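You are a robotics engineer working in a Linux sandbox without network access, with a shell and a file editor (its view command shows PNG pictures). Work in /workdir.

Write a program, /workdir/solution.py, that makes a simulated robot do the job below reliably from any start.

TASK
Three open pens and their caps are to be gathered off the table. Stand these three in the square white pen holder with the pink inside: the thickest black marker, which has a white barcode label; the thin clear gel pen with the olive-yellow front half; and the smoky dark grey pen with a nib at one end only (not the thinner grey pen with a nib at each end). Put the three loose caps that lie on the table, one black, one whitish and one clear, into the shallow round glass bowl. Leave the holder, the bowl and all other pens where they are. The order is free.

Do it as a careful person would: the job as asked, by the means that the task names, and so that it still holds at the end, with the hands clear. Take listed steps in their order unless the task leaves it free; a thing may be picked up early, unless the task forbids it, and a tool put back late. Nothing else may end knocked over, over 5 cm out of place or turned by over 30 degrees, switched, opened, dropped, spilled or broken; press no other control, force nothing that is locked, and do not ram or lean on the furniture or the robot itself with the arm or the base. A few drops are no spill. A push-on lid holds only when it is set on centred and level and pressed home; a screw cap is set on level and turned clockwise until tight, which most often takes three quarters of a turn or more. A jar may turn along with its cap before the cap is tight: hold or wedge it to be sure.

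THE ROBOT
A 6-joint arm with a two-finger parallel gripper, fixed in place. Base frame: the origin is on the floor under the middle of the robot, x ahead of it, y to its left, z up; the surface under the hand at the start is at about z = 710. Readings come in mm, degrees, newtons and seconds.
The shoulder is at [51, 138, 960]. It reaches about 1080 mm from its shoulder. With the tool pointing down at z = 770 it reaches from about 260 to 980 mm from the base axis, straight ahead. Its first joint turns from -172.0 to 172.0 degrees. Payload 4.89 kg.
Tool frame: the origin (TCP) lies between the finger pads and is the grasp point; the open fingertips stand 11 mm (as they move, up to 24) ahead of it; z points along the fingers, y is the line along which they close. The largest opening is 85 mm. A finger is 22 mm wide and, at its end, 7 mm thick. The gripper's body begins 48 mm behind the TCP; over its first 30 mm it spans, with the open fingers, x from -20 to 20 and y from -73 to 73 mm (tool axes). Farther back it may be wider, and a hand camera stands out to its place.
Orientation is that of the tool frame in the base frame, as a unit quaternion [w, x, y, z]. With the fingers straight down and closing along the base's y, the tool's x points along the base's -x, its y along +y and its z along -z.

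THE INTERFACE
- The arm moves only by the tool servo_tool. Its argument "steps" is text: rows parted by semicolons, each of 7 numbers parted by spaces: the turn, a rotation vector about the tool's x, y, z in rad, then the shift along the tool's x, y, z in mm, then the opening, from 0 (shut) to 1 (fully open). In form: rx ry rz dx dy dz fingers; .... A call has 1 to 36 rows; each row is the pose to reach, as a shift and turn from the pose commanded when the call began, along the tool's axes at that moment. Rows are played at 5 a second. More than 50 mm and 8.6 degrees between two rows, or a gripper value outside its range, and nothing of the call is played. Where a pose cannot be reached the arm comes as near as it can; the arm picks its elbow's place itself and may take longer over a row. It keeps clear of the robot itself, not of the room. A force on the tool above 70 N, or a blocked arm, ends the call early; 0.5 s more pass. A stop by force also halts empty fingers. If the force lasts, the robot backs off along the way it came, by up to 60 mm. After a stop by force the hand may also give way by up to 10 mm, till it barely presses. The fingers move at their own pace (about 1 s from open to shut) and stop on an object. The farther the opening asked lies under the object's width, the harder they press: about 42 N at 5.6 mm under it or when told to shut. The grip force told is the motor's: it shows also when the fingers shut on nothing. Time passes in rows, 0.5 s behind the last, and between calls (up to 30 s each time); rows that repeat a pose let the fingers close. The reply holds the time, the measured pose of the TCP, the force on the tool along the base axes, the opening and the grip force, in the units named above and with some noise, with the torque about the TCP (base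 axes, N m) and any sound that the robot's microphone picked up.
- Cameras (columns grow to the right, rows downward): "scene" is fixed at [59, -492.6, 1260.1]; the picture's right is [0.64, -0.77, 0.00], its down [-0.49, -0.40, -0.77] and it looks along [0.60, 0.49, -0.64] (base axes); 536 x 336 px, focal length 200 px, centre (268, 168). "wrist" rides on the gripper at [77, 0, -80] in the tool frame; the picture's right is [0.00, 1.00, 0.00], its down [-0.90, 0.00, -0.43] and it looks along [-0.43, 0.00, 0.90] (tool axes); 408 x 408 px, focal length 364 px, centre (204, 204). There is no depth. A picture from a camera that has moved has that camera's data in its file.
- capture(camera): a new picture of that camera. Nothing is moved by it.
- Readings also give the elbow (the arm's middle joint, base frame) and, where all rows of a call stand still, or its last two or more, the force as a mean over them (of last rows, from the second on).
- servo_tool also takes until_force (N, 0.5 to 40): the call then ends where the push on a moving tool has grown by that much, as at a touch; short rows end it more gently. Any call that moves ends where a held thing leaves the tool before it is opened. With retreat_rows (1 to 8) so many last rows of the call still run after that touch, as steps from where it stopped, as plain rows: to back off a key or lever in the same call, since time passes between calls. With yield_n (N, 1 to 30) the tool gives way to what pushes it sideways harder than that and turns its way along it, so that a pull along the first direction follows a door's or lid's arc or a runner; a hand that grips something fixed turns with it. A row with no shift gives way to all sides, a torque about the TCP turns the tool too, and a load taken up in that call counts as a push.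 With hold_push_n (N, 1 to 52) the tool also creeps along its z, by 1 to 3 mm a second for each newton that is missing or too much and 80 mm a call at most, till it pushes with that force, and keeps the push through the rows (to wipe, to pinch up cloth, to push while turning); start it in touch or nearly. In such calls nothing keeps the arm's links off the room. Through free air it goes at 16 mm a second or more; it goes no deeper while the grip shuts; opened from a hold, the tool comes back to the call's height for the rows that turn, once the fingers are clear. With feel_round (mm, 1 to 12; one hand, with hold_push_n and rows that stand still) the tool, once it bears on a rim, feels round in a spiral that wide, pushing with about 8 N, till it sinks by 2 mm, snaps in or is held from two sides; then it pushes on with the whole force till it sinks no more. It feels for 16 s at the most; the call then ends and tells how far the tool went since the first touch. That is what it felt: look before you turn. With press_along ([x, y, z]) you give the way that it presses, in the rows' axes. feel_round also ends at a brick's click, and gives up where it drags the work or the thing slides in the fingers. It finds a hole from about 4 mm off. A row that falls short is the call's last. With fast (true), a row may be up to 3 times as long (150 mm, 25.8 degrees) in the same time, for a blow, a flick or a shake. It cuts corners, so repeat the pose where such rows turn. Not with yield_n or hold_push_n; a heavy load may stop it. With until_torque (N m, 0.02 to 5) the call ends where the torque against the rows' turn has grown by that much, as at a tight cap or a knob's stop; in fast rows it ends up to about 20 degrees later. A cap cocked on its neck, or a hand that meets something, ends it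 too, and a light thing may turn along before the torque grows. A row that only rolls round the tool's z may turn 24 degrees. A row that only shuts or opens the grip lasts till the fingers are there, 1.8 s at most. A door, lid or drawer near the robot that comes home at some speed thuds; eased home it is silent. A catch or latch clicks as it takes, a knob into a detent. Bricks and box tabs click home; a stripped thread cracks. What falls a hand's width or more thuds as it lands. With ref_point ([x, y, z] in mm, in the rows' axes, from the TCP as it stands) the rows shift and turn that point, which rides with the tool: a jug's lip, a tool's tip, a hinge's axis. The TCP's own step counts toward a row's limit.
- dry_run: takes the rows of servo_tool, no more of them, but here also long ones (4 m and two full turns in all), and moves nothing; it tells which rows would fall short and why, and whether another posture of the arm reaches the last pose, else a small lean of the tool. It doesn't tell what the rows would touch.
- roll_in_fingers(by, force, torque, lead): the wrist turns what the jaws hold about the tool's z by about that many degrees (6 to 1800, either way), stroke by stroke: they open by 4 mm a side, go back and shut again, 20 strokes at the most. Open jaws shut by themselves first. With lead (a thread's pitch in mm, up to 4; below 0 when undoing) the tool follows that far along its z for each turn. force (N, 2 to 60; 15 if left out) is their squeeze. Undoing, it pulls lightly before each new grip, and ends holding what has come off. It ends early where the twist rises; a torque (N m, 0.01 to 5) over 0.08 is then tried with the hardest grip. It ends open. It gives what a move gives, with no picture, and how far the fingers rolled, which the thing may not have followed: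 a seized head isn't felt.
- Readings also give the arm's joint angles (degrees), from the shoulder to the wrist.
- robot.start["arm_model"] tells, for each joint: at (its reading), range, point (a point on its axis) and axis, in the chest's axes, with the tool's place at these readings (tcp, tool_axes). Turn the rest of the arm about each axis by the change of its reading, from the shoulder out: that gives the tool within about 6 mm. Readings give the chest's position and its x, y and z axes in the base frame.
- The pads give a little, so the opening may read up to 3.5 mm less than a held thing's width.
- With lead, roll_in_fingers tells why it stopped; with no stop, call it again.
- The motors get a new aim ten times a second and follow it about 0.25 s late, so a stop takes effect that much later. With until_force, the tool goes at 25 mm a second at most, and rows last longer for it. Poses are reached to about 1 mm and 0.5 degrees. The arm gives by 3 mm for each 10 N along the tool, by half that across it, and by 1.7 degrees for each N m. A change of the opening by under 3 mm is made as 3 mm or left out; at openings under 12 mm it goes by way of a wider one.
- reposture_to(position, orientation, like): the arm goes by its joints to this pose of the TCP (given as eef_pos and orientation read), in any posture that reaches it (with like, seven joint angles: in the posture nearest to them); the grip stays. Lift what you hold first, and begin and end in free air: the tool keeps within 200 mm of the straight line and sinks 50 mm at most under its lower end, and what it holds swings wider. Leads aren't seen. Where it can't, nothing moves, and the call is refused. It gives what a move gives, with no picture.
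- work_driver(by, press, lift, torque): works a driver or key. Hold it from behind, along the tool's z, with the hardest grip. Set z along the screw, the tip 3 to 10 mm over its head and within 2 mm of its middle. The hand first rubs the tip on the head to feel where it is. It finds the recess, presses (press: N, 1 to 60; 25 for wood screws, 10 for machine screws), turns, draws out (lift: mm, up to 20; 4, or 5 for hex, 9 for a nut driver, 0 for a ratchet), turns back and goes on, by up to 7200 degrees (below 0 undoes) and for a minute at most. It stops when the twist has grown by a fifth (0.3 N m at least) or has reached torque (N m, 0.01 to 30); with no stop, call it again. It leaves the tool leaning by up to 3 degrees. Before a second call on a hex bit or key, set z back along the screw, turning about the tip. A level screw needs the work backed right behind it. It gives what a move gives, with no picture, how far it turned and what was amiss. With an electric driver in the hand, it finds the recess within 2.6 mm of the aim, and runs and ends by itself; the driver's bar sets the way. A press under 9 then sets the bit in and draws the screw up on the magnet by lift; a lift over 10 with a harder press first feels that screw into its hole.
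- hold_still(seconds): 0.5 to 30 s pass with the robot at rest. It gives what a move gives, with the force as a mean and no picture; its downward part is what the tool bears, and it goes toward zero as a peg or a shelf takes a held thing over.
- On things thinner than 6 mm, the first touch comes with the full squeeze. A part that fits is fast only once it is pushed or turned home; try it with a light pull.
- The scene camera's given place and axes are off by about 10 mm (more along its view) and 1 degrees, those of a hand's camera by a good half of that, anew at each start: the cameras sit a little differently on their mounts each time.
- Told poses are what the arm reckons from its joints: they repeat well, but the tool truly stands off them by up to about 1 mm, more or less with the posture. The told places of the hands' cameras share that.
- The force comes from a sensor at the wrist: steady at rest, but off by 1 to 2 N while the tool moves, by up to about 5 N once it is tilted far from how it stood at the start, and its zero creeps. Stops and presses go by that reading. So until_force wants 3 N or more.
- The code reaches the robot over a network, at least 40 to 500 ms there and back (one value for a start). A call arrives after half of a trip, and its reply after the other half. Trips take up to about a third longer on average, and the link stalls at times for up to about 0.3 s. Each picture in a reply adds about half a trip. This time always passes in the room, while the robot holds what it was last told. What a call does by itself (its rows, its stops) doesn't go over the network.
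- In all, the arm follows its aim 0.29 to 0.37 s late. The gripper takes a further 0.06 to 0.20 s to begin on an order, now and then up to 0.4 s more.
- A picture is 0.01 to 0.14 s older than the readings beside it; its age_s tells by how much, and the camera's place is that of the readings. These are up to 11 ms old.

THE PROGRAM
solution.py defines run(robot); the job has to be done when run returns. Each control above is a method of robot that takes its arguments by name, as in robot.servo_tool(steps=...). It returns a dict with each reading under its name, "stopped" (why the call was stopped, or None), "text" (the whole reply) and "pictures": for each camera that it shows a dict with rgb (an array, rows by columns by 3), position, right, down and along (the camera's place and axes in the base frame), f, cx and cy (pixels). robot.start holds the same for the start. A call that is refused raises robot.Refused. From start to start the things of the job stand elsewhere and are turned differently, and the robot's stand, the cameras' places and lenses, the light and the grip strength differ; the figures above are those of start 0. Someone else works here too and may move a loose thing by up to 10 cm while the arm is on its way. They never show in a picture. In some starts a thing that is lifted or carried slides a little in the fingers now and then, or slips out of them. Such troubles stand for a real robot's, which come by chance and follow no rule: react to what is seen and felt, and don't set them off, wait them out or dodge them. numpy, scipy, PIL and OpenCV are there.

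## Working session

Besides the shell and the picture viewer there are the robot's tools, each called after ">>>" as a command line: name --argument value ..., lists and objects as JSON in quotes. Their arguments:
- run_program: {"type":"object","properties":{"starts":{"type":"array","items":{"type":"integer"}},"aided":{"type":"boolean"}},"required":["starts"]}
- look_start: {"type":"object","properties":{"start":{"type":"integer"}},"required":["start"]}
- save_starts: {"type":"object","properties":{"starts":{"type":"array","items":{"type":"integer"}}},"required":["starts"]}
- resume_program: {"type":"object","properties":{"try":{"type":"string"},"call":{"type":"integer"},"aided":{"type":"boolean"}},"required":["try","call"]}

Start 0 reads:
time_s: 0.0
eef_pos: [592.8, 169.9, 1122.4]
orientation: [0.001, 0.001, 1.0, 0.0]
ft_force: [0.0, 0.0, 0.0]
wrist_torque: [0.0, 0.0, 0.0]
finger_gap: 85.0
gripper_force: 0.1
joint angles: [3.9, 6.9, 0.0, 85.7, 92.6, 90.0, 3.9]
elbow: [110.0, 9.9, 1382.0]
chest position: [0.1, -0.3, 960.0]
chest axes: [[1.0, -0.0002, 0.0], [0.0002, 1.0, 0.0], [0.0, 0.0, 1.0]]
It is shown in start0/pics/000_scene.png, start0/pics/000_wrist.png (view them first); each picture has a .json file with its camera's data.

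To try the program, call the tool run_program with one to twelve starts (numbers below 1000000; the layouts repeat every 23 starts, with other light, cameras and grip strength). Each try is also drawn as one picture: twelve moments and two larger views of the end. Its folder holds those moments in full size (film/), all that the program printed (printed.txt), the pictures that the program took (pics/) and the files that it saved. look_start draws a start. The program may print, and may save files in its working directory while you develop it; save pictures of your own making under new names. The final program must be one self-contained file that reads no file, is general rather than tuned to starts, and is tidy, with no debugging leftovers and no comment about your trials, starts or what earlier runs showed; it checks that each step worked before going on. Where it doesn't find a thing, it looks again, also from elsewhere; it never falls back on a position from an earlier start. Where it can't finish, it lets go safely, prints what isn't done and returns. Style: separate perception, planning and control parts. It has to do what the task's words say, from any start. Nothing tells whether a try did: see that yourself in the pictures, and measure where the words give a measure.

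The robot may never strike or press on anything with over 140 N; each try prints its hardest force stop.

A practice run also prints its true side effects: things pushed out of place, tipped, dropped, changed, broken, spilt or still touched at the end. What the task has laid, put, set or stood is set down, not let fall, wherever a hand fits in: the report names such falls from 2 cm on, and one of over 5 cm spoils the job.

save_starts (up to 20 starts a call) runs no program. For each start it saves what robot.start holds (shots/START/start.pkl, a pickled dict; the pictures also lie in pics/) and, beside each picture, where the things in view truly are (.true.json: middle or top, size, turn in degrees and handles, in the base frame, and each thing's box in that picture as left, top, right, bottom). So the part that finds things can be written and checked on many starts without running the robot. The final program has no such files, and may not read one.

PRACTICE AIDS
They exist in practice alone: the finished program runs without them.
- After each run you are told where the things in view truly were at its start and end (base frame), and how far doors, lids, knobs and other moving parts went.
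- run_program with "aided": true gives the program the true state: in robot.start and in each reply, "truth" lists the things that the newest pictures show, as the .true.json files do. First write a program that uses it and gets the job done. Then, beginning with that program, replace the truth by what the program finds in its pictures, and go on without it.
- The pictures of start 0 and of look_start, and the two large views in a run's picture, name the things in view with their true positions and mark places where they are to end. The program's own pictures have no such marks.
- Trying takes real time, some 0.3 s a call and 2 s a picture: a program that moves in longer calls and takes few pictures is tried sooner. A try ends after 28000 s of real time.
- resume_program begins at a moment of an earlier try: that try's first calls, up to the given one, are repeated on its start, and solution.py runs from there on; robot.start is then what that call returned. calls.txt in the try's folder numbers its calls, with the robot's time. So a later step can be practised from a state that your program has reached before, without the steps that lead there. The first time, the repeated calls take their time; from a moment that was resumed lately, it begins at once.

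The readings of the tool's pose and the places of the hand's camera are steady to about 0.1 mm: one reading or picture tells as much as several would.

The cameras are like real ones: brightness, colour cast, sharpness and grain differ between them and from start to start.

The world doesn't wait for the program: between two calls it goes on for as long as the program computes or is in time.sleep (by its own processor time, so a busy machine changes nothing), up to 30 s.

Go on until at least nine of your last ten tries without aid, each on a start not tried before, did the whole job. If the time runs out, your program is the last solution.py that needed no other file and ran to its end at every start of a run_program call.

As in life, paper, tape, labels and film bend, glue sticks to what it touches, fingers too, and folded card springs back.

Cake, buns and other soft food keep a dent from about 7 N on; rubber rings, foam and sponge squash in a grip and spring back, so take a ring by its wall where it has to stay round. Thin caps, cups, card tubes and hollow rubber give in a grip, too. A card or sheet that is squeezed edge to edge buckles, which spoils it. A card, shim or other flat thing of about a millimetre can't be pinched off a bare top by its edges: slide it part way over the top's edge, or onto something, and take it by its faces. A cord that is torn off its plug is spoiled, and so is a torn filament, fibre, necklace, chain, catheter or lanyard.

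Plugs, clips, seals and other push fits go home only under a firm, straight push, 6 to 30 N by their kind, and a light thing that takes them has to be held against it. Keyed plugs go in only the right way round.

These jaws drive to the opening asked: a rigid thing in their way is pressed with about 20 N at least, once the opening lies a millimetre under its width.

```bash
cd /workdir; ls -laR . | head -50; cat start0/pics/*.json; nproc; free -g; python3 -V; pip list 2>/dev/null
```

```text
.:
total 16
drwxr-xr-x  4 agent agent 4096 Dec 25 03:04 .
drwxr-xr-x 22 root  root  4096 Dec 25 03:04 ..
drwxr-xr-x  2 agent agent 4096 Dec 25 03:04 pics
drwxr-xr-x  3 agent agent 4096 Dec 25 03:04 start0

./pics:
total 8
drwxr-xr-x 2 agent agent 4096 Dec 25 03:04 .
drwxr-xr-x 4 agent agent 4096 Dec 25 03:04 ..

./start0:
total 12
drwxr-xr-x 3 agent agent 4096 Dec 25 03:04 .
drwxr-xr-x 4 agent agent 4096 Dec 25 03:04 ..
drwxr-xr-x 2 agent agent 4096 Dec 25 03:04 pics

./start0/pics:
total 488
drwxr-xr-x 2 agent agent   4096 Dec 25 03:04 .
drwxr-xr-x 3 agent agent   4096 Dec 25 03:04 ..
-rw-r--r-- 1 agent agent    194 Jan  1  1970 000_scene.json
-rw-r--r-- 1 agent agent 255423 Jan  1  1970 000_scene.png
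-rw-r--r-- 1 agent agent    191 Jan  1  1970 000_wrist.json
-rw-r--r-- 1 agent agent 224352 Jan  1  1970 000_wrist.png
{"position": [59.0, -492.6, 1260.1], "right": [0.6355, -0.7721, 0.0], "down": [-0.4908, -0.404, -0.7719], "along": [0.596, 0.4906, -0.6357], "f": 200.3, "cx": 268.0, "cy": 168.0, "age_s": 0.036}{"position": [515.5, 170.4, 1201.8], "right": [0.0002, 1.0, -0.0006], "down": [0.9022, 0.0, 0.4315], "along": [0.4315, -0.0007, -0.9022], "f": 364.0, "cx": 204.0, "cy": 204.0, "age_s": 0.039}2
               total        used        free      shared  buff/cache   available
Mem:               3           0           3           0           0           3
Swap:              0           0           0
Python 3.13.15
```

View /workdir/start0/pics/000_scene.png

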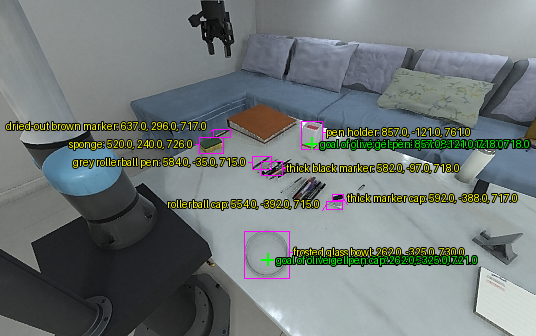

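View /workdir/start0/pics/000_wrist.png

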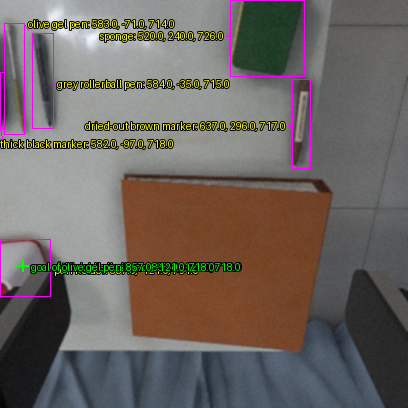

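>>> save_starts --starts '[0,1,2,3,4,5,6,7,8,9,10,11,12,13,14,15,16,17,18,19]'

```text
shots/0: start.pkl, pics/000_scene.true.json, pics/000_wrist.true.json
shots/1: start.pkl, pics/000_scene.true.json, pics/000_wrist.true.json
shots/2: start.pkl, pics/000_scene.true.json, pics/000_wrist.true.json
shots/3: start.pkl, pics/000_scene.true.json, pics/000_wrist.true.json
shots/4: start.pkl, pics/000_scene.true.json, pics/000_wrist.true.json
shots/5: start.pkl, pics/000_scene.true.json, pics/000_wrist.true.json
shots/6: start.pkl, pics/000_scene.true.json, pics/000_wrist.true.json
shots/7: start.pkl, pics/000_scene.true.json, pics/000_wrist.true.json
shots/8: start.pkl, pics/000_scene.true.json, pics/000_wrist.true.json
shots/9: start.pkl, pics/000_scene.true.json, pics/000_wrist.true.json
shots/10: start.pkl, pics/000_scene.true.json, pics/000_wrist.true.json
shots/11: start.pkl, pics/000_scene.true.json, pics/000_wrist.true.json
shots/12: start.pkl, pics/000_scene.true.json, pics/000_wrist.true.json
shots/13: start.pkl, pics/000_scene.true.json, pics/000_wrist.true.json
shots/14: start.pkl, pics/000_scene.true.json, pics/000_wrist.true.json
shots/15: start.pkl, pics/000_scene.true.json, pics/000_wrist.true.json
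shots/16: start.pkl, pics/000_scene.true.json, pics/000_wrist.true.json
shots/17: start.pkl, pics/000_scene.true.json, pics/000_wrist.true.json
shots/18: start.pkl, pics/000_scene.true.json, pics/000_wrist.true.json
shots/19: start.pkl, pics/000_scene.true.json, pics/000_wrist.true.json
```

>>> save_starts --starts '[20,21,22,23,24,25,26,27,28,29,30,31,32,33,34,35,36,37,38,39]'

```text
shots/20: start.pkl, pics/000_scene.true.json, pics/000_wrist.true.json
shots/21: start.pkl, pics/000_scene.true.json, pics/000_wrist.true.json
shots/22: start.pkl, pics/000_scene.true.json, pics/000_wrist.true.json
shots/23: start.pkl, pics/000_scene.true.json, pics/000_wrist.true.json
shots/24: start.pkl, pics/000_scene.true.json, pics/000_wrist.true.json
shots/25: start.pkl, pics/000_scene.true.json, pics/000_wrist.true.json
shots/26: start.pkl, pics/000_scene.true.json, pics/000_wrist.true.json
shots/27: start.pkl, pics/000_scene.true.json, pics/000_wrist.true.json
shots/28: start.pkl, pics/000_scene.true.json, pics/000_wrist.true.json
shots/29: start.pkl, pics/000_scene.true.json, pics/000_wrist.true.json
shots/30: start.pkl, pics/000_scene.true.json, pics/000_wrist.true.json
shots/31: start.pkl, pics/000_scene.true.json, pics/000_wrist.true.json
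shots/32: start.pkl, pics/000_scene.true.json, pics/000_wrist.true.json
shots/33: start.pkl, pics/000_scene.true.json, pics/000_wrist.true.json
shots/34: start.pkl, pics/000_scene.true.json, pics/000_wrist.true.json
shots/35: start.pkl, pics/000_scene.true.json, pics/000_wrist.true.json
shots/36: start.pkl, pics/000_scene.true.json, pics/000_wrist.true.json
shots/37: start.pkl, pics/000_scene.true.json, pics/000_wrist.true.json
shots/38: start.pkl, pics/000_scene.true.json, pics/000_wrist.true.json
shots/39: start.pkl, pics/000_scene.true.json, pics/000_wrist.true.json
```

```bash
cd /workdir; ls shots/0 shots/0/pics; cat shots/0/pics/000_scene.true.json; echo; cat shots/0/pics/000_wrist.true.json; echo; python3 -c "
import pickle
d=pickle.load(open('shots/0/start.pkl','rb'))
for k,v in d.items():
    if k=='pictures':
        for c,p in v.items(): print(c,{a:(b.shape if a=='rgb' else b) for a,b in p.items()})
    else: print(k,repr(v))
"
```

```text
shots/0:
pics
start.pkl

shots/0/pics:
000_scene.json
000_scene.png
000_scene.true.json
000_wrist.json
000_wrist.png
000_wrist.true.json
{"time_s": 0.0, "things": [{"name": "thick black marker", "centre": [582.0, -97.0, 718.0], "size": [16.0, 16.0, 122.0], "yaw": -97.0, "tilt": 90, "foot_top_z": [710.0, 726.0], "box": [261, 161, 282, 175]}, {"name": "pen holder", "centre": [857.0, -121.0, 761.0], "size": [76.0, 76.0, 102.0], "yaw": 6.0, "tilt": 0, "foot_top_z": [710.0, 812.0], "box": [301, 121, 322, 149]}, {"name": "thick marker cap", "centre": [592.0, -388.0, 717.0], "size": [17.0, 15.0, 38.0], "yaw": -125.0, "tilt": 91, "foot_top_z": [709.0, 725.0], "box": [332, 194, 343, 200]}, {"name": "frosted glass bowl", "centre": [262.0, -325.0, 730.0], "size": [122.0, 119.0, 41.0], "yaw": 160.0, "tilt": 0, "foot_top_z": [710.0, 751.0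], "box": [244, 231, 289, 278]}, {"name": "grey rollerball pen", "centre": [584.0, -35.0, 715.0], "size": [10.0, 10.0, 116.0], "yaw": -92.0, "tilt": 90, "foot_top_z": [710.0, 720.0], "box": [252, 156, 271, 169]}, {"name": "rollerball cap", "centre": [554.0, -392.0, 715.0], "size": [14.0, 12.0, 54.0], "yaw": 12.0, "tilt": 90, "foot_top_z": [707.0, 724.0], "box": [326, 201, 342, 209]}, {"name": "olive gel pen", "centre": [583.0, -71.0, 714.0], "size": [8.0, 8.0, 134.0], "yaw": -94.0, "tilt": 90, "foot_top_z": [710.0, 718.0]}, {"name": "sponge", "centre": [520.0, 240.0, 726.0], "corners": [[569.0, 262.0, 713.0], [481.0, 277.0, 713.0], [471.0, 218.0, 727.0], [559.0, 203.0, 739.0]], "top_z": 742.0, "box": [199, 137, 223, 153]}, {"name": "dried-out brown marker", "centre": [637.0, 296.0, 717.0], "size": [13.0, 13.0, 118.0], "yaw": -90.0, "tilt": 90, "foot_top_z": [710.0, 723.0], "box": [213, 129, 230, 137]}]}
{"time_s": 0.0, "things": [{"name": "thick black marker", "centre": [582.0, -97.0, 718.0], "size": [16.0, 16.0, 122.0], "yaw": -97.0, "tilt": 90, "foot_top_z": [710.0, 726.0], "box": [0, 72, 4, 128]}, {"name": "pen holder", "centre": [857.0, -121.0, 761.0], "size": [76.0, 76.0, 102.0], "yaw": 6.0, "tilt": 0, "foot_top_z": [710.0, 812.0], "box": [0, 239, 50, 296]}, {"name": "thick marker cap", "centre": [592.0, -388.0, 717.0], "size": [17.0, 15.0, 38.0], "yaw": -125.0, "tilt": 91, "foot_top_z": [709.0, 725.0]}, {"name": "frosted glass bowl", "centre": [262.0, -325.0, 730.0], "size": [122.0, 119.0, 41.0], "yaw": 160.0, "tilt": 0, "foot_top_z": [710.0, 751.0]}, {"name": "grey rollerball pen", "centre": [584.0, -35.0, 715.0], "size": [10.0, 10.0, 116.0], "yaw": -92.0, "tilt": 90, "foot_top_z": [710.0, 720.0], "box": [32, 33, 53, 128]}, {"name": "rollerball cap", "centre": [554.0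, -392.0, 715.0], "size": [14.0, 12.0, 54.0], "yaw": 12.0, "tilt": 90, "foot_top_z": [707.0, 724.0]}, {"name": "olive gel pen", "centre": [583.0, -71.0, 714.0], "size": [8.0, 8.0, 134.0], "yaw": -94.0, "tilt": 90, "foot_top_z": [710.0, 718.0], "box": [4, 23, 24, 134]}, {"name": "sponge", "centre": [520.0, 240.0, 726.0], "corners": [[569.0, 262.0, 713.0], [481.0, 277.0, 713.0], [471.0, 218.0, 727.0], [559.0, 203.0, 739.0]], "top_z": 742.0, "box": [230, 0, 304, 76]}, {"name": "dried-out brown marker", "centre": [637.0, 296.0, 717.0], "size": [13.0, 13.0, 118.0], "yaw": -90.0, "tilt": 90, "foot_top_z": [710.0, 723.0], "box": [292, 79, 310, 168]}]}
stopped None
text 'time_s: 0.0\neef_pos: [592.8, 169.9, 1122.4]\norientation: [0.001, 0.001, 1.0, 0.0]\nft_force: [0.0, 0.0, 0.0]\nwrist_torque: [0.0, 0.0, 0.0]\nfinger_gap: 85.0\ngripper_force: 0.1\njoint angles: [3.9, 6.9, 0.0, 85.7, 92.6, 90.0, 3.9]\nelbow: [110.0, 9.9, 1382.0]\nchest position: [0.1, -0.3, 960.0]\nchest axes: [[1.0, -0.0002, 0.0], [0.0002, 1.0, 0.0], [0.0, 0.0, 1.0]]'
time_s 0.0
eef_pos [592.8, 169.9, 1122.4]
orientation [0.001, 0.001, 1.0, 0.0]
ft_force [0.0, 0.0, 0.0]
wrist_torque [0.0, 0.0, 0.0]
finger_gap 85.0
gripper_force 0.1
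joint angles [3.9, 6.9, 0.0, 85.7, 92.6, 90.0, 3.9]
elbow [110.0, 9.9, 1382.0]
chest position [0.1, -0.3, 960.0]
chest axes [[1.0, -0.0002, 0.0], [0.0002, 1.0, 0.0], [0.0, 0.0, 1.0]]
scene {'position': array([  59. , -492.6, 1260.1]), 'right': array([ 0.6355, -0.7721,  0.    ]), 'down': array([-0.4908, -0.404 , -0.7719]), 'along': array([ 0.596 ,  0.4906, -0.6357]), 'f': 200.3, 'cx': 268.0, 'cy': 168.0, 'age_s': 0.036, 'rgb': (336, 536, 3)}
wrist {'position': array([ 515.5,  170.4, 1201.8]), 'right': array([ 2.e-04,  1.e+00, -6.e-04]), 'down': array([0.9022, 0.    , 0.4315]), 'along': array([ 4.315e-01, -7.000e-04, -9.022e-01]), 'f': 364.0, 'cx': 204.0, 'cy': 204.0, 'age_s': 0.039, 'rgb': (408, 408, 3)}
arm_model {'at': [3.87, 6.88, 0.0, 85.67, 92.64, 90.02, 3.92], 'range': [[-170.0, 170.0], [-95.0, 112.0], [0.0, 0.0], [2.0, 164.0], [-66.0, 273.0], [-170.0, 170.0], [-175.0, 175.0]], 'point': [[60.0, 0.0, 0.0], [50.7, 137.7, 0.0], [50.7, 137.7, 0.0], [110.4, 10.4, 421.9], [501.1, 36.8, 404.4], [492.5, 163.6, 404.4], [592.4, 170.3, 304.6]], 'axis': [[0.0, 0.0, 1.0], [-0.0675, 0.9977, 0.0], [0.0, 0.0, 0.0], [-0.0675, 0.9977, 0.0], [0.0675, -0.9977, 0.0], [-0.9977, -0.0675, -0.0014], [0.0014, -0.0003, -1.0]], 'slides': [False, False, False, False, False, False, False], 'tcp': [592.6, 170.2, 162.5], 'tool_axes': [[-1.0, 0.0009, -0.0014], [0.0009, 1.0, -0.0003], [0.0014, -0.0003, -1.0]]}
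```

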